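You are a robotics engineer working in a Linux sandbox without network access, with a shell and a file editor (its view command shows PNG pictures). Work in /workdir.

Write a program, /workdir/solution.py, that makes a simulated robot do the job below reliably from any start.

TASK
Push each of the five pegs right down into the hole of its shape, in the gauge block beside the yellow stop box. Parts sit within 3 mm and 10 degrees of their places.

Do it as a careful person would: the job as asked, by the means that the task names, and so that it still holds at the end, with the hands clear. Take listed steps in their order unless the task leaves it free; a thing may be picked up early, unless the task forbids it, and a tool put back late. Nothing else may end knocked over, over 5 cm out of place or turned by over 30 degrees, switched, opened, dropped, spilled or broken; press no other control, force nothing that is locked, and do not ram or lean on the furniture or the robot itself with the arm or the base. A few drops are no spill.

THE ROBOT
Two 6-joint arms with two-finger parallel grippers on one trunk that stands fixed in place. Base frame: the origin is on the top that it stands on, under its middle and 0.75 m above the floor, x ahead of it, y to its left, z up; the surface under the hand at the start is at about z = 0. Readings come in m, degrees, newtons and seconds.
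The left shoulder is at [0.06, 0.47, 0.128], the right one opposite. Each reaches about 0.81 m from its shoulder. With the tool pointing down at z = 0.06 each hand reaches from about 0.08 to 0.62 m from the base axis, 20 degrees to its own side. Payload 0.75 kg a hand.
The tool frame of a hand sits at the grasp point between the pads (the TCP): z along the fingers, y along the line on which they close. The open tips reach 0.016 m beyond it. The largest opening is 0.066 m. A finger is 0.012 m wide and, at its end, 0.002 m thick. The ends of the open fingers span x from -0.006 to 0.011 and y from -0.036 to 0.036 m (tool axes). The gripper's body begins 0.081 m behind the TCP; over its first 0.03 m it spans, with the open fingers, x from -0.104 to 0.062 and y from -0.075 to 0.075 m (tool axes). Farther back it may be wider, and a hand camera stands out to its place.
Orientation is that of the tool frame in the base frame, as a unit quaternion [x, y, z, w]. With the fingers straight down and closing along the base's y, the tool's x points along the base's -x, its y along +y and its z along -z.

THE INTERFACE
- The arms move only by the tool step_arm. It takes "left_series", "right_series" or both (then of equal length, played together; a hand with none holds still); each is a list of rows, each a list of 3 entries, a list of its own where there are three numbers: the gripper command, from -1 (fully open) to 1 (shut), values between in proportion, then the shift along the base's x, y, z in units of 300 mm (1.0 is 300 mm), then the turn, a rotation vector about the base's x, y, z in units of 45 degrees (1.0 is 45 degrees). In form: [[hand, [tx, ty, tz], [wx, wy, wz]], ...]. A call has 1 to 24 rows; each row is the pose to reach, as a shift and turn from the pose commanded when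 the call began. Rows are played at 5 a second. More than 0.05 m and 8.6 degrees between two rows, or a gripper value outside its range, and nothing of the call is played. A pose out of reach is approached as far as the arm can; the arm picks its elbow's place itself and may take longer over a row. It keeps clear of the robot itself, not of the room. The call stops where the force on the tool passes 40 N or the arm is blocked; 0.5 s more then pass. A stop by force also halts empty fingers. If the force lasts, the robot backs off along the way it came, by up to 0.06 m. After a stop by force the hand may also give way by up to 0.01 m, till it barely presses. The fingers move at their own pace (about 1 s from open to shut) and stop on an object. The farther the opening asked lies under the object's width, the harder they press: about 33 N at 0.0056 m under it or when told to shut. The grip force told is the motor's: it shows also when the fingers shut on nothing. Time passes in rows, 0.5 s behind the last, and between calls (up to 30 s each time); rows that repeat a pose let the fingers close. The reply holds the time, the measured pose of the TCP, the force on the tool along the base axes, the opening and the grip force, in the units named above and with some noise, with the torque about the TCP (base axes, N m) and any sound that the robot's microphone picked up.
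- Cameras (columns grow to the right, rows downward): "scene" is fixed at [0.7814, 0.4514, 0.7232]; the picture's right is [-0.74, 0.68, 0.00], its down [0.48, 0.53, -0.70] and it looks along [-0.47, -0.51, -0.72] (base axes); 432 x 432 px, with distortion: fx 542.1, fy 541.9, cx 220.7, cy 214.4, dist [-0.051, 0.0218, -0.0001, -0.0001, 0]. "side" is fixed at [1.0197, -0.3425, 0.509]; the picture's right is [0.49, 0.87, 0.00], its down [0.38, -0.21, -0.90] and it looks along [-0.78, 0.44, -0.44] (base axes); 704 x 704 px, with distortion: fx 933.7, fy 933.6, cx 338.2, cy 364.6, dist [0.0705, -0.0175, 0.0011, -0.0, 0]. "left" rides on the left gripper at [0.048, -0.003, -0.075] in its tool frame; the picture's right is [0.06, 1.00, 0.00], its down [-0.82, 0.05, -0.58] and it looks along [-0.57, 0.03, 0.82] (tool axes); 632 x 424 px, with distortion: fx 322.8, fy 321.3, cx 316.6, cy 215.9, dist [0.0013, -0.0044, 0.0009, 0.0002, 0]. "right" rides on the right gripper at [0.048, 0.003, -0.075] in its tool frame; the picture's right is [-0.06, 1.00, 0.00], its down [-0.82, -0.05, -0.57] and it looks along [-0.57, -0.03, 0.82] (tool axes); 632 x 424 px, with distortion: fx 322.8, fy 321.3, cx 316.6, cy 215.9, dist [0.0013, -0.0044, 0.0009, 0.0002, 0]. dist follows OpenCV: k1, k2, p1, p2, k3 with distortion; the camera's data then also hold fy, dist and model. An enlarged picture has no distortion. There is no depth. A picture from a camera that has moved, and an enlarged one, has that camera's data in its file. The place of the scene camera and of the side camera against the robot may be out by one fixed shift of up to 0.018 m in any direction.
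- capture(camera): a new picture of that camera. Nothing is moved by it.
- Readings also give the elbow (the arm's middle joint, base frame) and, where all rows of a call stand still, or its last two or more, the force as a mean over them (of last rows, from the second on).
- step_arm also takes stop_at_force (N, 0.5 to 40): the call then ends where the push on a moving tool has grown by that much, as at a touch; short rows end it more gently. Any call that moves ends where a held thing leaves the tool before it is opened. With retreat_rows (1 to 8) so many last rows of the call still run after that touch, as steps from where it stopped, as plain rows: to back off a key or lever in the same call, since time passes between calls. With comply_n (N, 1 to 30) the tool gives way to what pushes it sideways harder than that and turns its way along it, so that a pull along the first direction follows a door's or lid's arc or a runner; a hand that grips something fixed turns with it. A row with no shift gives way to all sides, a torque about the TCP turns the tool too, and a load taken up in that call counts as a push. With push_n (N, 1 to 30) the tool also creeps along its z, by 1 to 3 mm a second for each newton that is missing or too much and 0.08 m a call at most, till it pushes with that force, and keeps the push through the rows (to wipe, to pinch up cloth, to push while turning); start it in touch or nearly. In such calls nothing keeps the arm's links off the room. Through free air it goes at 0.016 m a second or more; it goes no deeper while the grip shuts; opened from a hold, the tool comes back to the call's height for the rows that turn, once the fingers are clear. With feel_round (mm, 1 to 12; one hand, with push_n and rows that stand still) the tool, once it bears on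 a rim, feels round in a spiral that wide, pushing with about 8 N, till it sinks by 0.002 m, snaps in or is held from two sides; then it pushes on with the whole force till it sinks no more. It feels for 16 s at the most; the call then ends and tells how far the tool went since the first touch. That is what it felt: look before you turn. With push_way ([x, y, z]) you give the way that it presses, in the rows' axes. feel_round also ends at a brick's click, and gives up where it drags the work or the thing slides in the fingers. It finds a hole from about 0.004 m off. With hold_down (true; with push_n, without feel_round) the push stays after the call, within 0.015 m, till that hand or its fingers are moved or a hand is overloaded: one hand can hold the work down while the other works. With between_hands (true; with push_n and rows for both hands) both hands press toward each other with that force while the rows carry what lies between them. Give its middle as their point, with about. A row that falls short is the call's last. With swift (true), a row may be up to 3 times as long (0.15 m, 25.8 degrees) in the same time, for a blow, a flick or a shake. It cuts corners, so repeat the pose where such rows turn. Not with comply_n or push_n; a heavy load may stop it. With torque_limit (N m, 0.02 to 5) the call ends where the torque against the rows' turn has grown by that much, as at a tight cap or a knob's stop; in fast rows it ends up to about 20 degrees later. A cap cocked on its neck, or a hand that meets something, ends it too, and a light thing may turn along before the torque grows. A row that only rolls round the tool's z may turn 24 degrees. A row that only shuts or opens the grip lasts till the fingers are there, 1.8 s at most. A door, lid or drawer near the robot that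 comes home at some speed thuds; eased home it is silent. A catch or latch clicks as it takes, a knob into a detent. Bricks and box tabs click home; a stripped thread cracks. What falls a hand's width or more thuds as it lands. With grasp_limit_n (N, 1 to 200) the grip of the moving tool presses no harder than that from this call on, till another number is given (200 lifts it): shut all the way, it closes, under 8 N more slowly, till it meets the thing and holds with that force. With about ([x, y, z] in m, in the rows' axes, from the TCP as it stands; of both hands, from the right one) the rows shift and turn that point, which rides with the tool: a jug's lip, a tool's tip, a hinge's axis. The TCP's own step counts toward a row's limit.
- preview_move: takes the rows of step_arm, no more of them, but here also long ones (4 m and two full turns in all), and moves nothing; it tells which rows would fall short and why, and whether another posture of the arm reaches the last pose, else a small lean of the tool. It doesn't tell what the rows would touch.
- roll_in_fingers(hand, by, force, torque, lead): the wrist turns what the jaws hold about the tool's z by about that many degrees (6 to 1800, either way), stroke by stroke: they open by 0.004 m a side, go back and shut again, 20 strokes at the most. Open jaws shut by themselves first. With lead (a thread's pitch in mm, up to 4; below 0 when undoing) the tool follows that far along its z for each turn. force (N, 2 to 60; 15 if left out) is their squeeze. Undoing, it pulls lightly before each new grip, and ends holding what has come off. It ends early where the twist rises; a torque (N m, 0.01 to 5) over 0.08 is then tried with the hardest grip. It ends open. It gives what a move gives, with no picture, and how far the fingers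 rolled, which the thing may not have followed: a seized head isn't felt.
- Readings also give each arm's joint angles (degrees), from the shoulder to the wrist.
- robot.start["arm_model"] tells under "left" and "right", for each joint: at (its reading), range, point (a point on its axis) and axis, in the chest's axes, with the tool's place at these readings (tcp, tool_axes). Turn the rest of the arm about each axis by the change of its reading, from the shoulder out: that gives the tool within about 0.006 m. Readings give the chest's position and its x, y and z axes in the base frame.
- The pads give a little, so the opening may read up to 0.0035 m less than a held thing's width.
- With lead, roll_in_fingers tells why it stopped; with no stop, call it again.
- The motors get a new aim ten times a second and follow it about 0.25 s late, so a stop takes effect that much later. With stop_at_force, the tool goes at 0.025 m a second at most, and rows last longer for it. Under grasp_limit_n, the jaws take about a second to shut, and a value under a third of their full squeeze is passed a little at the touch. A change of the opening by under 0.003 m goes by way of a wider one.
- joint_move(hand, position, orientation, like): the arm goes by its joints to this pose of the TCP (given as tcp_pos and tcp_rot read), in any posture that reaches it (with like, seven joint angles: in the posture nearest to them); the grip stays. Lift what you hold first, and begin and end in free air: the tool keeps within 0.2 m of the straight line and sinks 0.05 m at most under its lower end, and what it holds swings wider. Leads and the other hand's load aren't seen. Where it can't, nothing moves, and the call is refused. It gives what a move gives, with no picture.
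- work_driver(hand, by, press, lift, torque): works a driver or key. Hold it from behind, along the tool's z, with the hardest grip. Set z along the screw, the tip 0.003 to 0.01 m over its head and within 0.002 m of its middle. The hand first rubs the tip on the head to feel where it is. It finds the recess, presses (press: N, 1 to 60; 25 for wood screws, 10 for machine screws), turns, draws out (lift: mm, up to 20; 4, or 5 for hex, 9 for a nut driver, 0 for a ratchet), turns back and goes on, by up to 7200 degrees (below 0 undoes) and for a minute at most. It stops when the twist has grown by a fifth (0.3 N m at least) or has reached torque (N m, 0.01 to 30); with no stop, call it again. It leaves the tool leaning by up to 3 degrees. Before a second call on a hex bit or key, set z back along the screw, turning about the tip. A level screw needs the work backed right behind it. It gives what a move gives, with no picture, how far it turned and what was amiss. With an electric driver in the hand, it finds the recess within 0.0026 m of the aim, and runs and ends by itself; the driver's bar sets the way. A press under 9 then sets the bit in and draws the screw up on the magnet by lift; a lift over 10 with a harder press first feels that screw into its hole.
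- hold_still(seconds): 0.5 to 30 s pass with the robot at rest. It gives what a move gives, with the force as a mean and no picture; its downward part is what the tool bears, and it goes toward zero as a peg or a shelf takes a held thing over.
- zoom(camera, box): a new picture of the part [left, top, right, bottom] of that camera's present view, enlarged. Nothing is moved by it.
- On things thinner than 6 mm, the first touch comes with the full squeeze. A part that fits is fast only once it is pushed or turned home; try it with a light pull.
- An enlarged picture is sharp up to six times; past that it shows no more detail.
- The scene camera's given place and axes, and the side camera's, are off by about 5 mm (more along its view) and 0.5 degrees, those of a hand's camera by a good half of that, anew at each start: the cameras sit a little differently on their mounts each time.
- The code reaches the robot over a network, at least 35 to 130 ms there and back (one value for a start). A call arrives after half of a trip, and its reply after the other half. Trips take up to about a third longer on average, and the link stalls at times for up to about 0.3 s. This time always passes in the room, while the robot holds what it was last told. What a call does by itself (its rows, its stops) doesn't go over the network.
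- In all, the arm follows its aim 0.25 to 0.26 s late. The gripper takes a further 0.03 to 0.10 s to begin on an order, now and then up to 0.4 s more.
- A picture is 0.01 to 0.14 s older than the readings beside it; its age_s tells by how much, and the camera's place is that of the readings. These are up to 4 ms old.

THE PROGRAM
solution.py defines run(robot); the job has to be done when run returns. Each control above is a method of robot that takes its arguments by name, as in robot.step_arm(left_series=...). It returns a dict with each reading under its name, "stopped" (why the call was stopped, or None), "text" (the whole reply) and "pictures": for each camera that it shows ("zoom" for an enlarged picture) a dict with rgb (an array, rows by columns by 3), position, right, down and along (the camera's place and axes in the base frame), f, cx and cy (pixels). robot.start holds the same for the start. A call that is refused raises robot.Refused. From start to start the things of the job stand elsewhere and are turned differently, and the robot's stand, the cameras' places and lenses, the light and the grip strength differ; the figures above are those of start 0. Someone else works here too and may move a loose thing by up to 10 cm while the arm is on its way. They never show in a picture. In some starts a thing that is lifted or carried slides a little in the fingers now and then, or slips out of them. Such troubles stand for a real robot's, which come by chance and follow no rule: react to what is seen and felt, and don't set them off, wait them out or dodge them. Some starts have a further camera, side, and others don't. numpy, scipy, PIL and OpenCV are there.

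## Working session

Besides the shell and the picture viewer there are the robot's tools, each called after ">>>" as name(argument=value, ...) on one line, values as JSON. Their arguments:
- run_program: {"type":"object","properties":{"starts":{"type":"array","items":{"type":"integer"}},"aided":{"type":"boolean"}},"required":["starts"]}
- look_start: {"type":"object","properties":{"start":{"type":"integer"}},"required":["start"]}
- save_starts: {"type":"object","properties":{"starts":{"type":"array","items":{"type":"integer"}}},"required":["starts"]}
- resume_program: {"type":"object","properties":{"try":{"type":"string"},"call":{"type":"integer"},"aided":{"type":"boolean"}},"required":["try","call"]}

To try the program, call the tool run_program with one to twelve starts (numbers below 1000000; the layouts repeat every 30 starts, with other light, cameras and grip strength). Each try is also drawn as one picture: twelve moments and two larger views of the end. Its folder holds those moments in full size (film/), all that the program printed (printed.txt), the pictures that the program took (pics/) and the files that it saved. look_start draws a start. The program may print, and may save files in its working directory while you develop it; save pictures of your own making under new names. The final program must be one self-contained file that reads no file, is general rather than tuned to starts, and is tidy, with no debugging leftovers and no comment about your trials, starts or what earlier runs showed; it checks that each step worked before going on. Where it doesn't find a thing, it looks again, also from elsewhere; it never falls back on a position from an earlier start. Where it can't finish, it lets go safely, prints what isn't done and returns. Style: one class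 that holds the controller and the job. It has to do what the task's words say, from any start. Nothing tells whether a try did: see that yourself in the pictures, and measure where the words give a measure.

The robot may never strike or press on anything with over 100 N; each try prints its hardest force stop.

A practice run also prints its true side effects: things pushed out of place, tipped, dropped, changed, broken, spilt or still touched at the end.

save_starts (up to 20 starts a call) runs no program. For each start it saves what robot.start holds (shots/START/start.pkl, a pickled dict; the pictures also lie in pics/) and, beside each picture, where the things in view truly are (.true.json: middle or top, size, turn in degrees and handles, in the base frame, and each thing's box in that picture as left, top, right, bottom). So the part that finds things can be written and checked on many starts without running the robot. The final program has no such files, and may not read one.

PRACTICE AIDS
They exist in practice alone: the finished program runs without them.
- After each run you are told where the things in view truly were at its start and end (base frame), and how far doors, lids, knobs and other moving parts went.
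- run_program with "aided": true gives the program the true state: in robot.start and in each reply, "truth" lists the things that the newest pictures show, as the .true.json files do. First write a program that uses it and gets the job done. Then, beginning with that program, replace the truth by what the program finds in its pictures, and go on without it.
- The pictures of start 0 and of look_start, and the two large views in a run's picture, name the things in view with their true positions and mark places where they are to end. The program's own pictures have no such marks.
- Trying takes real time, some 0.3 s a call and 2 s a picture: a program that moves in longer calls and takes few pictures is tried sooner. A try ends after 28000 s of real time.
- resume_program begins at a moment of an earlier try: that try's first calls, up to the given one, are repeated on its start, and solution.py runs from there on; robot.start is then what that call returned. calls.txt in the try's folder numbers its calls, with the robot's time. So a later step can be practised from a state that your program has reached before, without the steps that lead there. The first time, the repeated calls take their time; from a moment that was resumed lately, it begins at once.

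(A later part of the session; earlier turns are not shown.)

```bash
cd /workdir && cat src/job1.py
```

```text
# ---------------------------------------------------------------- the controller and the job

MOST_STEPS, MOST_FAILURES, HAND_OVER_COST = 70, 9, 20


def best_of(moves):
    return min(filter(None, moves), key=lambda move: move.cost, default=None)


class PegJob:
    """Finds the block and the pegs, and seats the pegs one by one. A step that fails raises RuntimeError."""

    def __init__(self, robot):
        self.robot = robot
        self.troubles = (RuntimeError, ValueError, robot.Refused)
        self.pictures = robot.start["pictures"]
        self.fixed = [Record(name=name, fixed=True, frame=camera_frame(self.pictures[name]), calibrated=False)
                      for name in ("scene", "side") if name in self.pictures]
        self.arms = [self.new_arm(name) for name in HANDS]
        self.read(robot.start)
        self.block = Record(shape=BLOCK, colour=None, frame=None, doubted=False)
        self.rack = Record(shape=RACK, colour=None, frame=None)
        self.plate = Record(shape=PLATE, frame=None)
        self.overview = None
        self.pegs = [Record(name=name, kind=kind, shape=kind.shape, colour=kind.colour, grasps=side_grasps(kind),
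                            frame=None, home=None, depth=0, doubted=False, moves=0, failures=0, tried=[])
                     for name, kind in KINDS.items()]

    # ------------------------------------------------------------ readings and the true pose

    def new_arm(self, name):
        """All that is known of an arm: its build, its friction, its camera's place and what it holds."""
        start = self.robot.start
        model = start["arm_model"][name]
        shoulder = np.add(start["chest position"], model["point"][1])
        tool = self.tool_reading(start, name)
        q = inverse(shoulder, tool)
        signs = np.sign((np.array(model["axis"])[MOVING_JOINTS] * forward(shoulder, q)[3]).sum(1))
        rest = inverse(shoulder, pose(shoulder * [1, 1, 0] + [0.22, 0.06 * shoulder[1], 0.25], tool_rot(0, 0)))
        return Record(name=name, shoulder=shoulder, signs=signs, rest=rest, opening=FULL_OPENING,
                      aim=q - JOINT_LAG.mean(0), synced=False, lag=JOINT_LAG.copy(), way=np.ones(6, int),
                      peg=None, held=None, hold_width=0, hold_flaw=0,
                      fixed=False, calibrated=False, blind=[], lens=inv(tool) @ camera_frame(self.pictures[name]),
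                      marks=np.zeros((0, 12)), offsets=np.zeros(12), bumps=np.zeros((0, 6)))

    @staticmethod
    def tool_reading(reply, name):
        return pose(reply[name + "_tcp_pos"], Rotation.from_quat(reply[name + "_tcp_rot"]).as_matrix())

    def read(self, reply):
        """Take each arm's posture from its joint angles, sharpened by the finer TCP reading."""
        weights = 1 / slack(0.05, 0.06)[:, None] ** 2
        for arm in self.arms:
            q = np.array(reply[arm.name + "_joint angles"])[MOVING_JOINTS] * DEG * arm.signs + JOINT_ZERO
            rates = jacobian(arm.shoulder, q)
            miss = gap(self.tool_reading(reply, arm.name), forward(arm.shoulder, q)[0])
            arm.q = q + np.linalg.solve(rates.T @ (weights * rates) + np.eye(6) / (0.03 * DEG) ** 2,
                                        (weights * rates).T @ miss)
            arm.width = reply[arm.name + "_width"]

    @staticmethod
    def pose_error(arm, q):
        return error_basis(arm.shoulder, q) @ arm.offsets + nearness(q, arm.marks[:, :6]) @ arm.bumps

    def tool(self, arm, q=None):
        """Where the tool truly is in a posture, by default the present one."""
        q = arm.q if q is None else q
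        return nudged(forward(arm.shoulder, q)[0], self.pose_error(arm, q))

    def posture(self, arm, tool):
        q = inverse(arm.shoulder, tool)
        for _ in range(3):
            q = inverse(arm.shoulder, nudged(tool, -self.pose_error(arm, q)))
        return q

    def correct(self, arm, camera):
        """Learn from the seen pose of the hand's camera how the tool lies against the readings."""
        error = gap(camera @ inv(arm.lens), forward(arm.shoulder, arm.q)[0])
        others = arm.marks[norm(arm.marks[:, :6] - arm.q) > 12 * DEG][-15:]
        arm.marks = np.vstack([others, np.r_[arm.q, error]])
        postures, local = arm.marks[:, :6], slack(3, 0.8) ** 2
        basis = error_basis(arm.shoulder, postures).reshape(-1, 12)
        noise = np.r_[np.tile(slack(1.5, 0.6) ** 2, len(others)), np.zeros(6)]
        covariance = basis @ basis.T + np.kron(nearness(postures, postures), np.diag(local)) + np.diag(noise)
        weights = np.linalg.solve(covariance, arm.marks[:, 6:].ravel())
        arm.offsets, arm.bumps = basis.T @ weights, weights.reshape(-1, 6) * local

    # ------------------------------------------------------------ motion

    def jump(self, arm, q):
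        """Go to a posture through free air; the commanded pose is known again afterwards."""
        tool = forward(arm.shoulder, q)[0]
        like = np.zeros(7)
        like[MOVING_JOINTS] = (q - JOINT_ZERO) * arm.signs / DEG
        self.read(self.robot.joint_move(hand=arm.name, position=tool[:3, 3].tolist(), like=like.tolist(),
                                        orientation=Rotation.from_matrix(tool[:3, :3]).as_quat().tolist()))
        arm.aim, arm.synced = q, True

    def send(self, arm, aims, **options):
        """Lead the motors' aim along straight lines in joint space, in rows of an allowed length."""
        path = [arm.aim]
        for aim in aims:
            tools = forward(arm.shoulder, np.linspace(path[-1], aim, 9))[0]
            steps = 8 * gap(tools[1:], tools[:-1])
            count = int(max(norm(steps[:, :3]).max() / (40 * MM), norm(steps[:, 3:]).max() / (7.5 * DEG))) + 1
            path += list(np.linspace(path[-1], aim, count + 1)[1:])
        grip = float(np.clip(1 - 2 * arm.opening / FULL_OPENING, -1, 1))
        for first in range(1, len(path), 22):
            part = np.array(path[first:first + 22])
            steps = gap(forward(arm.shoulder, part)[0], forward(arm.shoulder, arm.aim)[0])
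            rows = [[grip, (step[:3] / 0.3).tolist(), (step[3:] / (45 * DEG)).tolist()] for step in steps]
            reply = self.robot.step_arm(**{arm.name + "_series": rows}, **options)
            self.read(reply)
            arm.aim = part[-1]
            if reply["stopped"]:
                self.lose_aim(arm)
                raise RuntimeError(f"the {arm.name} arm was stopped: {reply['stopped']}")

    @staticmethod
    def lose_aim(arm):
        arm.aim, arm.synced = arm.q - arm.lag.mean(0), False

    def move(self, arm, postures, push=0, free=True):
        """Pass through postures, aiming past each joint's friction, and end with a push downward (N)."""
        aims, last, joints = [], arm.q, np.arange(6)
        for q in postures:
            arm.way = np.where(np.abs(q - last) > 0.02 * DEG, q > last, arm.way)
            lag = arm.lag[arm.way, joints]
            if not aims or np.abs(last - lag - aims[-1]).max() > 0.3 * DEG:
                aims.append(last - lag)
            aims.append(q - lag)
            last = q
        if push:
            aims += list(aims[-1] - np.outer((0.33, 0.67, 1), push * jacobian(arm.shoulder, last)[2] / JOINT_STIFFNESS))
        self.send(arm, aims + aims[-1:])
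        if not free or push:
            return
        if np.abs(arm.q - last).max() > 4 * DEG:
            self.lose_aim(arm)
        else:
            arm.lag[arm.way, joints] += 0.5 * np.clip(arm.q - last, -DEG, DEG)
            arm.lag = np.clip(arm.lag, JOINT_LAG - 1.5 * DEG, JOINT_LAG + 1.5 * DEG)

    def glide(self, arm, goal, step=15 * MM, **options):
        """Move the tool along a straight line."""
        start = self.tool(arm)
        way = gap(goal, start)
        shares = np.linspace(0, 1, int(max(norm(way[:3]) / step, norm(way[3:]) / (5 * DEG))) + 2)[1:]
        postures = self.posture(arm, nudged(start, np.outer(shares, way)))
        if np.abs(np.diff(postures, axis=0, prepend=[arm.q])).max() > 45 * DEG:
            raise RuntimeError(f"the {arm.name} arm cannot follow that line")
        self.move(arm, postures, **options)

    def settle(self, arm, goal, tolerance=1 * MM):
        """Glide to a pose and trim until the tool is there; height and turn count for less than place."""
        for _ in range(5):
            self.glide(arm, goal)
            miss = norm(gap(goal, self.tool(arm)) / slack(1, 1.6, rise=1.5)) * MM
            if miss < tolerance:
                break
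        if miss > tolerance + 5 * MM:
            raise RuntimeError(f"the {arm.name} hand does not get to its place")

    def rise(self, arm, height, **options):
        self.glide(arm, shifted(self.tool(arm), UP * height), **options)

    def raised(self, arm, q, level):
        """The posture swung up about the shoulder until the tool is at a level."""
        postures = q - np.outer(np.arange(50) * DEG, np.eye(6)[1])
        return postures[np.argmax(np.r_[self.tool(arm, postures)[:-1, 2, 3] >= level, True])]

    def travel(self, arm, goal):
        """Go up, across and down to a posture, high enough to pass over everything."""
        obstacles = self.obstacles(arm.peg) + self.arm_bodies(self.other(arm))
        routes = []
        for level in (0.13, 0.17, 0.21, 0.26, 0.32):
            up, over = self.raised(arm, arm.q, level), self.raised(arm, goal, level)
            room = min(clearance(self.arm_points(arm, q), obstacles) for q in np.linspace(up, over, 20))
            routes.append((room, up, over))
            if room > 35 * MM:
                break
        room, up, over = max(routes, key=lambda route: route[0])
        if room < 5 * MM:
            raise RuntimeError(f"the {arm.name} arm has no clear way")
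        if not arm.synced:
            self.move(arm, [up], free=False)
            with suppress(self.robot.Refused):
                self.jump(arm, np.clip(arm.q - arm.lag[0], JOINT_LOW, JOINT_HIGH))
        self.move(arm, [up, over, goal])

    def park(self, arm):
        if norm(arm.q - arm.rest) > 5 * DEG:
            self.travel(arm, arm.rest)
        if not arm.peg and arm.width < FULL_OPENING - 5 * MM:
            self.grip(arm, FULL_OPENING)

    def park_both(self):
        for arm in sorted(self.arms, key=lambda arm: -self.tool(arm)[2, 3]):
            self.park(arm)

    def grip(self, arm, opening, squeeze=FULL_SQUEEZE):
        arm.opening = min(opening, FULL_OPENING)
        self.send(arm, [arm.aim] * 3, grasp_limit_n=squeeze)

    def other(self, arm):
        return self.arms[arm is self.arms[0]]

    # ------------------------------------------------------------ what is in the way

    def fixtures(self):
        bodies = [self.block, self.rack, Record(shape=POLE, frame=np.eye(4))]
        bodies += [Record(shape=shape, frame=self.plate.frame) for shape in (PLATE, STOP_BOX, *PLATE_FITTINGS)]
        return [body for body in bodies if body.frame is not None]

    def other_pegs(self, peg=None):
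        return [other for other in self.pegs if other is not peg and other.frame is not None]

    def obstacles(self, peg=None):
        return self.fixtures() + self.other_pegs(peg)

    def low_blockers(self, peg):
        """What can hide a part of a peg: the block, the rack and the other pegs."""
        return [body for body in (self.block, self.rack) if body.frame is not None] + self.other_pegs(peg)

    def ground(self, point):
        """The height of what lies under a point."""
        under = [body for body in (self.rack, self.plate, self.block) if body.frame is not None
                 and hidden(point + UP, [point * [1, 1, 0]], [body], 0)[0]]
        return max([carry(body.frame, body.shape.corners)[:, 2].max() for body in under], default=0)

    def arm_points(self, arm, q):
        """Points on the hand, the forearm and the load in a posture."""
        tool, (_, elbow, wrist, _) = self.tool(arm, q), forward(arm.shoulder, q)
        forearm = np.linspace(elbow, wrist, 10)[:, None] + 35 * MM * np.vstack([np.eye(3), -np.eye(3)])
        load = [carry(tool @ arm.held, arm.peg.shape.corners)] if arm.peg else []
        return np.vstack([hand_points(tool, arm.width), forearm.reshape(-1, 3), *load])

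    def arm_bodies(self, arm):
        _, elbow, wrist, _ = forward(arm.shoulder, arm.q)
        links = [hull((np.array(ends)[:, None] + 45 * MM * np.vstack([np.eye(3), -np.eye(3)])).reshape(-1, 3))
                 for ends in ((arm.shoulder, elbow), (elbow, wrist))]
        return hand_bodies(self.tool(arm), arm.width) + [Record(shape=link, frame=np.eye(4)) for link in links]
```

```bash
cd /workdir && cat src/job2.py
```

```text
    # ------------------------------------------------------------ looking

    def snap(self, camera, points):
        """An enlarged picture of these points from a fixed camera or from an arm's."""
        frame = camera.frame if camera.fixed else self.tool(camera) @ camera.lens
        whole = self.pictures[camera.name]
        size = np.array(whole["rgb"].shape[1::-1])
        lens = Record(frame=frame, f=whole["f"], centre=np.array([whole["cx"], whole["cy"]]))
        pixels = project(lens, points).clip(0, size)
        extent = size * np.clip((np.ptp(pixels, axis=0) / size).max(), 1 / 6, 1)
        low = ((pixels.min(0) + pixels.max(0) - extent) / 2).clip(0, size - extent)
        reply = self.robot.zoom(camera=camera.name, box=[int(edge) for edge in (*low, *(low + extent))])
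        return make_view(reply["pictures"]["zoom"], frame)

    def fingers(self, camera):
        """What of a hand stands in its own camera's view."""
        return [] if camera.fixed else hand_bodies(self.tool(camera), camera.width)[:2]

    def register(self, view, blockers, wide=False):
        """The move that puts a view where it must be to see the block so; None if the block is not made out."""
        guesses, reach, grain, keep = spun(self.block.frame, (-5, -2.5, 0, 2.5, 5)), 25 * MM, 0.8 * MM, 3
        if wide:
            steps = np.array(list(product((-1, 0, 1), (-1, 0, 1), (-1, 0, 1), [0], [0], (-1, 0, 1))))
            guesses, reach, grain, keep = nudged(self.block.frame, steps * slack(20, 5, rise=15)), 35 * MM, 1.5 * MM, 6
        found = locate(view, self.block, guesses, reach, slack(10, 3), blockers + self.other_pegs(), grain, keep)
        return self.block.frame @ inv(found.frame) if found.edges > 0.55 and found.count > 40 else None

    def aim_camera(self, arm, subject, peg=None, along=None):
        """Take a hand to where its camera sees the subject (points) well; for a peg, best along a direction."""
        options = np.array(list(product((0.2, 0.25, 0.3, 0.36), np.arange(-180, 180, 15) * DEG, (25, 35, 45, 55))))
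        distance, heading, elevation = options.T
        rots = tool_rot(heading, (55 - elevation) * DEG)
        eyes = subject.mean(0) - distance[:, None] * (rots @ arm.lens[:3, 2])
        postures = self.posture(arm, pose(eyes - rots @ arm.lens[:3, 3], rots))
        costs = strain(postures) + 12 * distance + ((elevation - (35 if peg else 50)) / 15) ** 2
        for blind in arm.blind:
            costs += 4 * (norm(postures - blind) < 25 * DEG)
        blockers = worker = self.arm_bodies(self.other(arm))
        if peg:
            costs += 3 * np.sin(heading - heading_of(along)) ** 2
            blockers = worker + self.obstacles(peg)
        for k in np.flatnonzero(costs < 20):
            costs[k] += 15 * hidden(eyes[k], subject, blockers, 1.5 * MM).mean()
        for k in np.argsort(costs)[:np.sum(costs < 20)]:
            if clearance(self.arm_points(arm, postures[k]), worker + self.obstacles()) > 45 * MM:
                self.travel(arm, postures[k])
                return True
        return False

    def watcher(self, arm, hole):
        """The camera that gives a second view of a hole: the other hand's, else the least hindered fixed one."""
        subject = around(hole[:3, 3] + UP * 12 * MM, 15 * MM, 10 * MM)
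        tool = hole @ inv(arm.held)
        if self.aim_camera(self.other(arm), subject, arm.peg, along=tool[:3, 1]):
            return self.other(arm)
        blockers = hand_bodies(tool, arm.width) + self.other_pegs(arm.peg)
        return min(self.fixed, key=lambda camera: hidden(camera.frame[:3, 3], subject, blockers, 2 * MM).mean())

    def calibrate(self, camera):
        """Bring a camera into line with the block; a hand's camera is first placed by its fingertips."""
        if camera.fixed:
            view = self.snap(camera, carry(self.block.frame, BLOCK.corners * 1.35))
        else:
            self.aim_camera(camera, carry(self.block.frame, BLOCK.corners))
            view = self.snap(camera, around(self.tool(camera)[:3, 3], 0.3, 0.3))
            view.frame, tips = camera.lens, finger_marks(camera.width)
            found = locate(view, tips, [tips.frame], 10 * MM, slack(4, 0.3))
            if found.edges > 0.6:
                camera.lens = inv(found.frame) @ camera.lens
            view.frame = self.tool(camera) @ camera.lens
        shift = self.register(view, self.fingers(camera), wide=True)
        if shift is not None and camera.fixed:
            middle = self.block.frame[:3, 3]
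            view.frame = shifted(view.frame, middle - carry(inv(shift), middle))
            fit([(view, self.block, self.other_pegs())], [(view, slack(12, 0.4))])
            camera.frame = view.frame
        elif shift is not None:
            self.correct(camera, shift @ view.frame)
        elif not camera.fixed:
            camera.blind.append(camera.q)
        camera.calibrated = shift is not None

    def lookouts(self):
        """The cameras to search with: the fixed ones, then each hand's from several places."""
        yield from self.fixed
        for (x, y), arm in product(((0.3, -0.05), (0.5, 0.1), (0.3, 0.15), (0.35, -0.2)), self.arms):
            point = np.array([x, y, 0.03])
            rot = tool_rot(heading_of(point - arm.shoulder), 5 * DEG)
            q = self.posture(arm, pose(point - 0.36 * rot @ arm.lens[:3, 2] - rot @ arm.lens[:3, 3], rot))
            if within_limits(q):
                self.park(self.other(arm))
                self.travel(arm, q)
                yield arm

    def find_block(self):
        """Find the block, unless it is seen to stand where it stood; the pegs in it go along."""
        self.block.doubted = False
        places = [pose([x, y, BLOCK_TOP]) for x, y in product((0.42, 0.53, 0.64), (-0.01, 0.1, 0.21))]
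        guesses = np.vstack([spun(place, np.arange(0, 360, 6)) for place in places])
        flat, seated = slack(20, 5, rise=15, tipping=1), [peg for peg in self.pegs if peg.depth > 0]

        def seated_in(frame):
            return [Record(shape=peg.shape, frame=shifted(frame @ peg.kind.hole, -UP * peg.depth)) for peg in seated]

        for camera in self.lookouts():
            fingers = self.fingers(camera)
            if self.block.frame is not None:
                corners = carry(self.block.frame, BLOCK.corners * 1.25)
                shift = self.register(self.snap(camera, corners), fingers)
                if shift is not None and norm(carry(shift, corners) - corners).mean() < 10 * MM:
                    return
            view = self.snap(camera, around([0.53, 0.1, BLOCK_TOP], 0.25, 0.01))
            rough = locate(view, self.block, guesses, 60 * MM, flat, fingers, 2.5 * MM, keep=6)
            if rough.score == 0:
                continue
            view = self.snap(camera, carry(rough.frame, BLOCK.corners * 1.5))
            found = max((locate(view, self.block, spun(frame, (-2, 0, 2)), 12 * MM, flat, fingers + seated_in(frame))
                         for frame in spun(rough.frame, (0, 180))), key=lambda find: find.score)
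            if found.edges > 0.55 and found.contrast > 0.1:
                self.block.frame = pose([*found.frame[:2, 3], BLOCK_TOP], turn(2, yaw_of(found.frame)))
                for peg, body in zip(seated, seated_in(self.block.frame)):
                    peg.frame = body.frame
                return
        raise RuntimeError("the gauge block was not found")

    def find_fixtures(self):
        """Find the plate by its handles, and the rack."""
        flat = slack(20, 5, rise=2, tipping=0.3)
        handles = Record(shape=HANDLE_MARKS, colour=HANDLE_COLOUR, frame=None)
        for camera in self.lookouts():
            view, blockers = self.snap(camera, around([0.3, 0.05, 0.03], 0.33, 0.03)), self.fingers(camera)
            if camera is self.fixed[0]:
                self.overview = view
            if self.plate.frame is None:
                found = locate(view, handles, spun(pose([0.36, 0.11, 0]), np.arange(-15, 16, 1.5)), 90 * MM, flat,
                               blockers, 2.5 * MM)
                self.plate.frame = found.frame if found.contrast > 0.3 else None
            found = locate(view, self.rack, spun(pose([0.27, -0.05, 0]), np.arange(0, 180, 3)), 130 * MM, flat,
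                           blockers, 2.5 * MM)
            if found.contrast > 0.4:
                self.rack.frame = found.frame
            if self.plate.frame is not None and (self.rack.frame is not None or not camera.fixed):
                return
        raise RuntimeError("the plate was not found")

    def spots(self, camera, peg):
        """Where to look for a peg: where it last was, then the patches of its colour, area by area."""
        if peg.frame is not None:
            yield middle_of(peg.frame)
        for middle in ((0.27, -0.06), (0.52, 0.1), (0.27, 0.2), (0.52, -0.2)):
            view = self.snap(camera, around([*middle, 0.03], 0.22, 0.02))
            grid = np.stack(np.meshgrid(*(np.arange(-0.22, 0.22, 2 * MM) + m for m in middle), [0.03]), -1)[:, :, 0]
            pixels = project(view, grid)
            shade = sample(tint(view.image, peg.colour), pixels) * in_picture(view, pixels)
            patch = cv2.GaussianBlur(shade, (0, 0), 3.5) - 1.5 * cv2.GaussianBlur(shade, (0, 0), 12)
            for _ in range(3):
                row, column = np.unravel_index(patch.argmax(), patch.shape)
                if patch[row, column] > 0.1:
                    yield cast(view, pixels[row, column], self.ground(grid[row, column]) + 20 * MM)
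                cv2.circle(patch, (int(column), int(row)), 18, 0, -1)

    def grounded(self, peg, frame):
        """A lying peg's pose, moved up or down onto the ground if it is nearly there."""
        lowest = min(carry(frame, peg.shape.corners), key=lambda corner: corner[2])
        sunk = self.ground(middle_of(frame) if abs(frame[2, 2]) < 0.1 else lowest) - lowest[2]
        return shifted(frame, UP * sunk * (abs(sunk) < 11 * MM))

    def peg_at(self, camera, peg, spot):
        """The best match for a peg that stands, lies or leans near a spot."""
        view = self.snap(camera, around(spot, 45 * MM, 35 * MM))
        ground, lowest = (np.r_[spot[:2], min(map(self.ground, around(spot, reach, 0)))] for reach in (0, 20 * MM))
        foot = ground - UP * POCKET_DEPTH * np.isclose(ground[2], RACK_TOP, atol=3 * MM)
        finds = []
        for guesses, freedom in (
                (spun(pose(foot), np.arange(0, 360 / peg.kind.symmetry, 7.5)), slack(10, 6, 1.5, 0.7)),
                (lying_poses(peg.kind, ground, np.arange(0, 360, 10)), slack(10, 6, 3, 5)),
                (lying_poses(peg.kind, lowest, np.arange(0, 360, 15), (0, 20, 40, 60)), slack(10, 6, 3, 8))):
            finds.append(locate(view, peg, guesses, 20 * MM, freedom, self.low_blockers(peg) + self.fingers(camera),
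                                keep=6))
            found = max(finds, key=lambda find: find.score)
            if found.edges > 0.75 and found.contrast > 0.4 or found.contrast < 0.2 and len(finds) > 1:
                break
        if found is not finds[0]:
            found.frame = self.grounded(peg, found.frame)
        return found

    def find_peg(self, peg):
        """Find a loose peg. Its frame is None if it is nowhere to be seen."""
        peg.depth = 0
        for camera in self.lookouts():
            for spot in self.spots(camera, peg):
                found = self.peg_at(camera, peg, spot)
                if found.edges > 0.6 and found.contrast > 0.3:
                    peg.doubted &= peg.frame is not None and norm(found.frame[:3, 3] - peg.frame[:3, 3]) < 4 * MM
                    peg.frame = found.frame
                    return
        peg.frame = None

    def inspect(self, peg):
        """Look along a lying peg from close by, where its end face shows how it is rolled."""
        middle, axis, blockers = middle_of(peg.frame), peg.frame[:3, 2], self.low_blockers(peg)
        rolled = spun(shifted(peg.frame, -middle), np.arange(0, 360 / peg.kind.symmetry, 15))
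        swings = Rotation.from_rotvec(np.outer((-15, 0, 15), unit(np.cross(axis, UP)) * DEG)).as_matrix()
        guesses = np.vstack([pose(middle, swing) @ rolled for swing in swings])
        area = around(middle, 55 * MM, 30 * MM)
        distant = self.snap(self.fixed[0], area)
        for arm in sorted(self.arms, key=lambda arm: norm(middle - arm.shoulder)):
            if self.aim_camera(arm, around(middle + UP * 6 * MM, 15 * MM, 3 * MM), peg, along=axis):
                close = locate(self.snap(arm, area), peg, guesses, 30 * MM, slack(10, 6, 9, 8),
                               blockers + self.fingers(arm), keep=12)
                if close.edges > 0.72 and close.contrast > 0.4:
                    frame = self.grounded(peg, close.frame)
                    placed = locate(distant, peg, [frame], 15 * MM, slack(5, 1, rise=0.5), blockers)
                    peg.frame = placed.frame if placed.edges > 0.6 else frame
                    return
                self.park(arm)

    def sight_peg(self, arm, peg, reach):
        """Correct the hand's pose by the peg in front of it."""
        view = self.snap(arm, carry(peg.frame, around(UP * PEG_LENGTH / 2, reach + 18 * MM, reach + 28 * MM)))
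        blockers = self.fingers(arm) + (self.low_blockers(peg) if reach < 15 * MM else self.other_pegs(peg))
        if self.other(arm).peg:
            blockers += self.fingers(self.other(arm))
        guesses = pose(peg.frame[:3, 3], turn(2, np.arange(-8, 9, 4) * DEG) @ peg.frame[:3, :3])
        found = locate(view, peg, guesses, reach, slack(8, 3), blockers, keep=4)
        if found.edges < 0.5 or found.contrast < 0.25:
            raise RuntimeError(f"the {peg.name} peg is not where it was")
        if norm(gap(found.frame, peg.frame)[:3]) > 12 * MM and not peg.doubted:
            peg.doubted = True
            raise RuntimeError(f"the {peg.name} peg may have been moved")
        self.correct(arm, peg.frame @ inv(found.frame) @ view.frame)

    def sight_load(self, arm, view=None):
        """Measure how the peg sits between the fingers, looking near its last seat first."""
        self.check_load(arm)
        peg, tool, finds = arm.peg, self.tool(arm), []
        peg.frame = tool @ arm.held
        view = view or self.snap(arm, carry(peg.frame, around(UP * PEG_LENGTH / 2, 30 * MM, 38 * MM)))
        for reach, swings in ((2 * MM, (0,)), (14 * MM, (-4, 0, 4)), (14 * MM, np.arange(-50, 51, 5))):
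            finds.append(locate(view, peg, spun(tool, swings, axis=1) @ arm.held, reach, slack(4, 4),
                                self.fingers(arm) + [self.block], keep=4))
            found = max(finds, key=lambda find: find.score)
            if found.edges > 0.78 and found.contrast > 0.4:
                break
        if found.edges < 0.5 or found.contrast < 0.25:
            raise RuntimeError(f"the {peg.name} peg is not seen in the hand")
        peg.frame, arm.held = found.frame, inv(tool) @ found.frame

    def sight_hole(self, arm, hole, watcher):
        """Measure the held peg against the block, with the hand's own camera and others, till two see both."""
        peg, hand = arm.peg, hand_bodies(self.tool(arm), arm.width)
        area = np.vstack([around(hole[:3, 3], 55 * MM, 5 * MM), carry(self.tool(arm) @ arm.held, peg.shape.corners)])
        own = self.snap(arm, area)
        self.sight_load(arm, own)
        shift = self.register(own, hand[:2])
        guesses = [] if shift is None else [(shift @ own.frame, shift @ peg.frame)]
        looks_down = self.tool(arm)[2, 2] < -np.cos(42 * DEG)
        witnesses, others = len(guesses) * looks_down, []
        for camera in [watcher] + [camera for camera in self.fixed if camera is not watcher]:
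            if witnesses == 2:
                break
            view = self.snap(camera, area)
            blockers = self.fingers(camera) or self.arm_bodies(self.other(arm))
            shift = self.register(view, blockers + hand)
            if shift is None:
                continue
            view.frame = shift @ view.frame
            found = locate(view, peg, [peg.frame], 20 * MM, slack(6, 3), blockers + hand + self.low_blockers(peg))
            if found.edges > 0.5 and found.contrast > 0.25:
                guesses += [(frame, found.frame) for frame, _ in guesses]
                guesses.append((found.frame @ inv(peg.frame) @ own.frame, found.frame))
                others.append(Record(camera=camera, view=view, blockers=blockers))
                witnesses += 1
        if not guesses:
            self.block.doubted = True
            raise RuntimeError(f"the hole for the {peg.name} peg is not seen")

        def sights():
            hand = hand_bodies(own.frame @ inv(arm.lens), arm.width)
            views = [(own, hand[:2])] + [(other.view, hand + other.blockers) for other in others]
            return ([(view, self.block, hands + self.other_pegs()) for view, hands in views]
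                    + [(view, peg, hands + self.low_blockers(peg)) for view, hands in views])

        fit_best(sights, [(own, slack(5, 2)), (peg, slack(5, 2))] + [(other.view, slack(10, 2)) for other in others],
                 [[*guess, *(other.view.frame for other in others)] for guess in guesses])
        self.correct(arm, own.frame)
        for other in others:
            if not other.camera.fixed:
                self.correct(other.camera, other.view.frame)
        arm.held, peg.depth = inv(self.tool(arm)) @ peg.frame, max(0, BLOCK_TOP - peg.frame[2, 3])

    def sight_seat(self, camera, peg):
        """A view of a released peg in its hole, brought into line with the block; None if it is not seen there."""
        hole = self.block.frame @ peg.kind.hole
        peg.frame = shifted(hole, -UP * peg.depth)
        view = self.snap(camera, around(hole[:3, 3] + UP * 20 * MM, 60 * MM, 35 * MM))
        shift = self.register(view, self.fingers(camera))
        if shift is None:
            return None
        view.frame = shift @ view.frame
        blockers = [Record(shape=finger.shape, frame=shift @ finger.frame) for finger in self.fingers(camera)]
        blockers += self.low_blockers(peg)
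        guesses = [shifted(hole, -UP * depth) for depth in np.linspace(0, HOLE_DEPTH, 9)]
        found = locate(view, peg, guesses, 2 * MM, IN_HOLE, blockers)
        if found.edges < 0.55 or found.contrast < 0.25:
            return None
        return Record(sight=(view, peg, blockers), frame=found.frame)

    def check_seat(self, peg):
        """Measure how deep a peg stands in its hole, adding views till it is seen right down; False if it is absent."""
        subject, seen = around((self.block.frame @ peg.kind.hole)[:3, 3] + UP * 20 * MM, 15 * MM, 18 * MM), []
        known_down = peg.depth > SEATED + 0.5 * MM
        for camera in self.fixed + self.arms:
            if camera.fixed or self.aim_camera(camera, subject):
                seen += filter(None, [self.sight_seat(camera, peg)])
            if not camera.fixed:
                self.park(camera)
            if seen:
                fit_best(lambda: [find.sight for find in seen], [(peg, IN_HOLE)], [[find.frame] for find in seen])
                peg.depth = max(0, BLOCK_TOP - peg.frame[2, 3])
                if len(seen) > 1 and peg.depth > SEATED or known_down and abs(peg.depth - HOLE_DEPTH) < 1 * MM:
                    break
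        return bool(seen)
```

```bash
cd /workdir && cat src/job3.py
```

```text
    # ------------------------------------------------------------ planning

    def holes(self, peg):
        """The peg's poses at the mouth of its hole, one for each way it fits."""
        return spun(self.block.frame @ peg.kind.hole, np.arange(peg.kind.symmetry) * 360 / peg.kind.symmetry)

    def effort(self, arm, *stages):
        """The most strain over some stages of a move, each an array of tool poses; a forearm near the trunk adds."""
        q = self.posture(arm, np.array(stages))
        _, elbow, wrist, _ = forward(arm.shoulder, q)
        room = norm(np.linspace(elbow, wrist, 8)[..., :2]).min(0)
        return (strain(q) + np.maximum(0, 24 - room / (5 * MM)) ** 2).max(0)

    @staticmethod
    def grasp_options(peg, frame, table, most_lift=6 * MM):
        """The table's grasps and their costs for a peg so placed; on a lying peg they are lifted off the ground."""
        grasps, tools = Record(**vars(table), costs=((table.tilts - 15 * DEG) / (25 * DEG)) ** 2), frame @ table.frames
        if is_lying(frame):
            floor = carry(frame, peg.shape.corners)[:, 2].min()
            lows = [finger_points(tool, opened(width))[:, 2].min() for tool, width in zip(tools, grasps.widths)]
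            lifts = np.maximum(0, floor + 1 * MM - np.array(lows))
            grasps.frames = inv(frame) @ shifted(tools, np.outer(lifts, UP))
            grasps.costs = ((np.arcsin(np.abs(tools[:, 2, 1])) / (8 * DEG)) ** 2
                            + (np.arccos(-tools[:, 2, 2]) / (30 * DEG)) ** 2 + 200 * (lifts > most_lift))
        for failed in peg.tried:
            grasps.costs = grasps.costs + 4 * (norm(gap(tools, failed)[:, 3:]) < 25 * DEG)
        return grasps

    def best_move(self, peg, start, goals, onward, grasps, arms, limit=40):
        """The cheapest arm, grasp and goal for a peg at start (None if it is held); onward is each goal's own cost."""
        best, tables, taking, obstacles = None, [], {}, self.obstacles(peg)

        def crowding_at(frame, g, narrower=0):
            opening = opened(grasps.widths[g]) - narrower
            return 0 if frame is None else crowding(obstacles, frame @ grasps.frames[g], opening, is_lying(frame))

        for arm in arms:
            takes = grasps.costs.copy()
            if start is not None:
                tools = start @ grasps.frames
                takes += self.effort(arm, tools, shifted(tools, UP * 20 * MM), approach(tools))
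            usable = np.flatnonzero(takes < limit)
            tables.append(np.full((len(goals), len(takes)), np.inf))
            if len(usable):
                tools = goals[:, None] @ grasps.frames[usable]
                puts = self.effort(arm, shifted(tools, -UP * 5 * MM), shifted(tools, UP * 25 * MM))
                tables[-1][:, usable] = takes[usable] + puts + onward[:, None]
        tables = np.array(tables)
        for index in np.argsort(tables, axis=None)[:3000]:
            side, goal, g = np.unravel_index(index, tables.shape)
            cost = tables[side, goal, g]
            if cost >= limit:
                break
            if g not in taking:
                taking[g] = crowding_at(start, g)
            if cost + taking[g] < limit:
                cost += taking[g] + crowding_at(goals[goal], g, 8 * MM)
                if cost < limit:
                    limit = cost
                    best = Record(cost=cost, arm=arms[side], start=start, goal=goals[goal], grasp=grasps.frames[g],
                                  width=grasps.widths[g], flaw=grasps.flaws[g], to_hole=False)
        return best

    def free_places(self, peg, count):
        """Level places with much room around them and nothing lying on them, where a peg can be stood."""
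        obstacles = [body for body in self.obstacles(peg) if body.shape is not PLATE and body.shape is not POLE]
        corners = np.vstack([carry(body.frame, skin(body.shape, 30 * MM)) for body in obstacles])
        view, places = self.overview, []
        patch = np.vstack([ring(radius * MM, np.arange(0, 360, 12)) for radius in range(5, 35, 5)])
        for x, y in product(np.arange(0.2, 0.56, 0.03), np.arange(-0.22, 0.12, 0.03)):
            levels = {round(self.ground(np.r_[[x, y] + offset, 0]), 3) for offset in ring(30 * MM, (0, 90, 180, 270))}
            if len(levels) == 1 and levels <= {0, PLATE_TOP}:
                colours = sample(view.image, project(view, at_height(patch + [x, y], *levels))[None])[0]
                litter = np.mean(norm(colours - np.median(colours, 0)) > 0.15)
                room = min(norm(corners[:, :2] - [x, y]).min(), 0.12)
                places.append((room - 0.1 * norm([x - 0.4, y]) - 0.5 * litter, x, y, *levels))
        chosen = []
        for _, *place in sorted(places, reverse=True):
            if all(norm(np.subtract(place, other)) > 0.08 for other in chosen):
                chosen.append(place)
        return np.vstack([spun(pose(place), np.arange(0, 360, 20)) for place in chosen[:count]])

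    def plan(self, peg, choices, arms, to_hole=True):
        """A move to the hole, or else to a free place from which a better grasp is to be had; None if there is neither.

        choices: pairs of the peg's pose (None if it is held) and the grasps open there.
        """
        seats = shifted(self.holes(peg), -UP * 12 * MM)

        def cheapest(choices, arms, goals, onward, flaw_limit, limit):
            moves = [self.best_move(peg, start, goals, onward, Record(**{
                **vars(grasps), "costs": grasps.costs + grasps.flaws.clip(max=flaw_limit)}), arms, limit)
                     for start, grasps in choices]
            return best_of(moves)

        def to_seat(choices, arms):
            return cheapest(choices, arms, seats, np.zeros(len(seats)), np.inf, 50)

        direct = to_seat(choices, arms) if to_hole else None
        if direct:
            direct.to_hole = True
            if direct.cost < 8 + 8 * peg.moves:
                return direct
        stands = self.free_places(peg, 5)
        upright = self.grasp_options(peg, stands[0], peg.grasps)
        onward = [to_seat([(stand, upright)], self.arms) for stand in stands]
        onward = np.array([move.cost + 2 if move else 60 for move in onward])
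        return cheapest(choices, arms, stands, onward, 3, direct.cost if direct else 120) or direct

    def plan_pickup(self, peg):
        """How to take a loose peg: by its sides or, if it lies and that is better, by its ends."""
        starts = [peg.frame, peg.frame @ END_FOR_END] if is_lying(peg.frame) else [peg.frame]
        moves = [self.plan(peg, [(start, self.grasp_options(peg, start, peg.grasps)) for start in starts], self.arms)]
        if is_lying(peg.frame):
            moves.append(self.best_move(peg, peg.frame, peg.frame[None], np.array([HAND_OVER_COST]),
                                        self.grasp_options(peg, peg.frame, end_grasps()), self.arms, 120))
        return best_of(moves)

    def plan_drag(self, peg):
        """How to slide a lying peg by its sides to a pose in which its ends are free."""
        obstacles, middle = self.obstacles(peg), middle_of(peg.frame)
        ends = self.grasp_options(peg, peg.frame, end_grasps())
        from_above = ends.frames[np.argsort(ends.costs)[:2]]
        shifts = np.vstack([[0, 0], *(ring(radius, np.arange(8) * 45) for radius in (6, 12, 25, 45))])
        slides, costs = [], []
        for shift, angle in product(at_height(shifts * MM, 0), np.arange(-90, 91, 15) * DEG):
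            way = [pose(middle + share * shift, turn(2, share * angle)) @ pose(-middle) for share in (0.3, 0.65, 1)]
            rooms = [clearance(carry(slide @ peg.frame, peg.shape.corners) + UP * 5 * MM, obstacles) for slide in way]
            freed = min(crowding(obstacles, tool, FULL_OPENING, True) for tool in way[-1] @ peg.frame @ from_above)
            slides.append(way[-1])
            costs.append(norm(shift) / (15 * MM) + abs(angle) + (4 - np.array(rooms) / MM).clip(0).sum() + 3 * freed)
        pinches = Record(**{**vars(peg.grasps), "widths": peg.grasps.widths - 6 * MM})
        return best_of(self.best_move(peg, start, np.array(slides) @ start, np.array(costs),
                                      self.grasp_options(peg, start, pinches, 12 * MM), self.arms, 120)
                       for start in (peg.frame, peg.frame @ END_FOR_END))

    def plan_carry(self, arm, to_hole=True):
        grasp = Record(frames=inv(arm.held)[None], widths=[arm.hold_width], costs=np.zeros(1),
                       flaws=np.array([arm.hold_flaw]))
        return self.plan(arm.peg, [(None, grasp)], [arm], to_hole)

    # ------------------------------------------------------------ handling

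    def take(self, peg, move, squeeze=FULL_SQUEEZE):
        """Close in on a peg under the hand's camera and grip it."""
        if move is None:
            raise RuntimeError(f"no hand can take the {peg.name} peg")
        arm, peg.frame, goal = move.arm, move.start, move.start @ move.grasp
        peg.tried.append(goal)
        if not self.other(arm).peg:
            self.park(self.other(arm))
        self.travel(arm, self.posture(arm, approach(goal)))
        self.sight_peg(arm, peg, 30 * MM)
        arm.opening = opened(move.width)
        self.settle(arm, backed(goal, 32 * MM), 2 * MM)
        self.sight_peg(arm, peg, 8 * MM)
        self.settle(arm, backed(goal, 28 * MM), 1.5 * MM)
        self.settle(arm, goal, 1.5 * MM)
        self.sight_peg(arm, peg, 6 * MM)
        self.settle(arm, goal, 1.2 * MM)
        self.grip(arm, 0, squeeze)
        if not max(5 * MM, move.width - 9 * MM) < arm.width < move.width + 9 * MM:
            self.grip(arm, opened(move.width))
            raise RuntimeError(f"the fingers missed the {peg.name} peg")
        arm.peg, arm.held, arm.hold_width, arm.hold_flaw = peg, inv(self.tool(arm)) @ peg.frame, arm.width, move.flaw

    def fetch(self, peg):
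        """Grip a peg, and lift it unless it stands in its hole."""
        if is_lying(peg.frame):
            self.inspect(peg)
        move = self.plan_pickup(peg)
        cost = move.cost if move else np.inf
        if is_lying(peg.frame) and cost > 45 and (slide := self.plan_drag(peg)) and slide.cost + 25 < cost:
            return self.drag(peg, slide)
        self.take(peg, move)
        peg.home = peg.frame
        if peg.depth < ENTERED:
            peg.depth = 0
            self.rise(move.arm, 60 * MM)
        self.sight_load(move.arm)
        peg.tried.clear()

    def drag(self, peg, move):
        """Pinch a lying peg that cannot be lifted where it is, and slide it along the ground."""
        self.take(peg, move, LIGHT_SQUEEZE)
        self.glide(move.arm, move.goal @ move.grasp, step=5 * MM, free=False)
        self.let_go(move.arm)

    def hand_over(self, giver):
        """Hold a peg that is gripped by its ends upright between the arms, and take it with the other hand."""
        peg, taker = giver.peg, self.other(giver)
        self.park(taker)
        self.travel(giver, self.posture(giver, meeting_pose(np.sign(giver.shoulder[1]))))
        if (self.tool(giver) @ giver.held)[2, 2] < 0:
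            giver.held = giver.held @ END_FOR_END
        self.sight_load(giver)
        grasps, hand = self.grasp_options(peg, peg.frame, peg.grasps), hand_bodies(self.tool(giver), giver.width)
        grasps.costs = grasps.costs + [crowding(hand, tool, width)
                                       for tool, width in zip(peg.frame @ grasps.frames, grasps.widths)]
        peg.doubted = True
        self.take(peg, self.plan(peg, [(peg.frame, grasps)], [taker]))
        giver.peg = None
        peg.tried.clear()
        self.grip(giver, FULL_OPENING)
        self.glide(giver, backed(self.tool(giver), 60 * MM), free=False)
        self.park(giver)

    def check_load(self, arm):
        peg = arm.peg
        if peg and arm.width < min(arm.hold_width - 5 * MM, 8 * MM):
            peg.frame, arm.peg = self.tool(arm) @ arm.held, None
            raise RuntimeError(f"the {peg.name} peg slipped out of the fingers")

    def let_go(self, arm):
        """Ease the push, open as far as the neighbouring pegs allow and draw the hand back along the fingers."""
        self.move(arm, [arm.q], push=1)
        room = clearance(finger_points(self.tool(arm), arm.width), self.other_pegs(arm.peg))
        arm.peg.frame, arm.peg = self.tool(arm) @ arm.held, None
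        self.grip(arm, arm.width + np.clip(room + 1 * MM, 7 * MM, 10 * MM))
        self.glide(arm, shifted(backed(self.tool(arm), 45 * MM), UP * 10 * MM), free=False)
        self.grip(arm, FULL_OPENING)

    def stand(self, arm, place):
        """Set the held peg upright at a free place."""
        self.park(self.other(arm))
        self.travel(arm, self.posture(arm, shifted(place, UP * 40 * MM) @ inv(arm.held)))
        self.sight_load(arm)
        self.settle(arm, shifted(place, UP * 12 * MM) @ inv(arm.held), 1.5 * MM)
        self.glide(arm, shifted(place, -UP * 8 * MM) @ inv(arm.held), step=4 * MM, free=False)
        arm.peg.moves += 1
        self.let_go(arm)

    def coax(self, arm, goal, radius):
        """Circle and twist the held peg about a pose, so that the walls of the hole lead it."""
        steps = np.zeros((10, 6))
        steps[:9, :2] = ring(radius, np.arange(9) * 45)
        steps[:9, 5] = 1.5 * DEG * radius / MM * np.sin(np.arange(9) * np.pi / 2)
        self.move(arm, self.posture(arm, nudged(goal, steps) @ inv(arm.held)), free=False)

    def insert(self, arm, hole):
        """Line the held peg up over its hole and put it in."""
        peg, inside = arm.peg, shifted(hole, -UP * 7 * MM)

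        def over(height):
            return shifted(hole, UP * height) @ inv(arm.held)

        self.travel(arm, self.posture(arm, over(45 * MM)))
        self.check_load(arm)
        watcher = self.watcher(arm, hole)
        self.sight_hole(arm, hole, watcher)
        self.settle(arm, over(14 * MM), 2 * MM)
        self.sight_hole(arm, hole, watcher)
        for _ in range(3):
            self.settle(arm, over(4 * MM), 1 * MM)
            self.sight_hole(arm, hole, watcher)
            if norm(gap(peg.frame, shifted(hole, UP * 4 * MM)) / slack(1, 1.6, rise=3)) > 0.9:
                self.settle(arm, over(3 * MM), 0.8 * MM)
            self.glide(arm, inside @ inv(arm.held), step=2.5 * MM, free=False)
            for radius in (1 * MM, 1.8 * MM, None):
                self.sight_hole(arm, hole, watcher)
                if peg.depth > ENTERED:
                    return self.push_home(arm, hole, watcher)
                if radius:
                    self.coax(arm, inside, radius)
        raise RuntimeError(f"the {peg.name} peg does not enter its hole")

    def push_home(self, arm, hole, watcher):
        """Push a peg that has entered right down and let it go; a second look from outside follows in the survey."""
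        peg, seat = arm.peg, shifted(hole, -UP * (HOLE_DEPTH + 2 * MM))
        for force in (6, 11):
            self.glide(arm, seat @ inv(arm.held), step=3 * MM, push=force + min(peg.failures, 6))
            self.sight_hole(arm, hole, watcher)
            if peg.depth > SEATED + 0.5 * MM:
                return self.let_go(arm)
            if force == 6:
                self.coax(arm, shifted(hole, -UP * (peg.depth + 5 * MM)), 1 * MM)
        if peg.depth < SEATED - 4 * MM:
            raise RuntimeError(f"the {peg.name} peg does not go right down")
        peg.failures += 1
        self.let_go(arm)

    def deliver(self, arm):
        """Take the held peg to its hole, or to a place or a hand where it can be gripped anew."""
        peg = arm.peg
        if peg.depth > ENTERED:
            hole = min(self.holes(peg), key=lambda hole: norm(gap(hole, peg.frame)[3:]))
            return self.push_home(arm, hole, self.watcher(arm, hole))
        if arm.hold_width > PEG_LENGTH - 10 * MM:
            return self.hand_over(arm)
        if self.block.doubted:
            self.park_both()
            self.find_block()
        self.sight_load(arm)
        move = self.plan_carry(arm)
        if move is None:
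            raise RuntimeError(f"the {peg.name} peg cannot be brought to its hole")
        if move.to_hole:
            self.insert(arm, shifted(move.goal, UP * 12 * MM))
        else:
            self.stand(arm, move.goal)

    def retreat(self, arm):
        """Draw a hand back into free air, with the peg that it may hold."""
        if arm.peg:
            self.grip(arm, 0)
            with suppress(RuntimeError):
                self.check_load(arm)
        tool = self.tool(arm)
        if arm.peg:
            arm.hold_flaw += 5
            arm.peg.depth = 0
            self.rise(arm, max(10 * MM, BLOCK_TOP + 45 * MM - (tool @ arm.held)[2, 3]), free=False)
        elif tool[2, 3] < 0.12 or norm(tool[:3, 3] - self.tool(self.other(arm))[:3, 3]) < 60 * MM:
            self.glide(arm, shifted(backed(tool, 40 * MM), UP * 15 * MM), free=False)
        if not arm.peg:
            arm.opening = FULL_OPENING

    # ------------------------------------------------------------ the job

    def survey(self):
        """With both hands out of the way, see where everything is."""
        self.park_both()
        self.find_block()
        for camera in self.fixed:
            if not camera.calibrated:
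                self.calibrate(camera)
        self.find_fixtures()
        for arm in self.arms:
            if not arm.calibrated:
                self.calibrate(arm)
                self.park(arm)
        for peg in self.pegs:
            hole = (self.block.frame @ peg.kind.hole)[:3, 3]
            near_hole = peg.depth > 0 or peg.frame is not None and norm(peg.frame[:3, 3] - hole) < 40 * MM
            if not (near_hole and self.check_seat(peg)) and peg.failures < MOST_FAILURES:
                self.find_peg(peg)
                peg.failures += 3 * (peg.frame is None)
        self.park_both()

    def next_peg(self):
        """Of the pegs still worth trying, the one for the farthest hole; those that gave trouble come later."""
        pending = [peg for peg in self.pegs if peg.depth < SEATED and peg.failures < MOST_FAILURES]
        return min(pending, default=None, key=lambda peg: (
            peg.failures // 3, -norm((self.block.frame @ peg.kind.hole)[:3, 3] - self.arms[0].shoulder)))

    def holder(self):
        return next((arm for arm in self.arms if arm.peg), None)

    def attempt(self, step, *arguments):
        """Run a step; if it fails, tell why and get both hands free."""
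        try:
            step(*arguments)
            return True
        except self.troubles as trouble:
            print(f"Trouble: {trouble}")
        for arm in sorted(self.arms, key=lambda arm: arm.peg is not None):
            for _ in range(2):
                with suppress(*self.troubles):
                    self.retreat(arm)
                    break
        return False

    def put_down(self, arm):
        move = self.plan_carry(arm, to_hole=False)
        self.stand(arm, move.goal if move else arm.peg.home)

    def run(self):
        """Survey, fetch and deliver until a survey shows every peg right down or none is worth another try."""
        for arm in self.arms:
            self.attempt(self.jump, arm, arm.rest)
        failed_surveys = 0
        for _ in range(MOST_STEPS):
            arm = self.holder()
            if arm:
                peg = arm.peg
                peg.failures += not self.attempt(self.deliver if peg.failures < MOST_FAILURES else self.put_down, arm)
            elif not self.attempt(self.survey):
                failed_surveys += 1
            elif peg := self.next_peg():
                peg.failures += peg.frame is None or not self.attempt(self.fetch, peg)
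            else:
                break
            if failed_surveys > 3:
                break
        if self.holder():
            self.attempt(self.put_down, self.holder())
        if not self.attempt(self.park_both):
            self.attempt(self.park_both)
        undone = [peg.name for peg in self.pegs if peg.depth < SEATED]
        print(f"Not pushed right down: the {', '.join(undone)} peg(s)." if undone else "All five pegs are right down.")


def run(robot):
    PegJob(robot).run()
```

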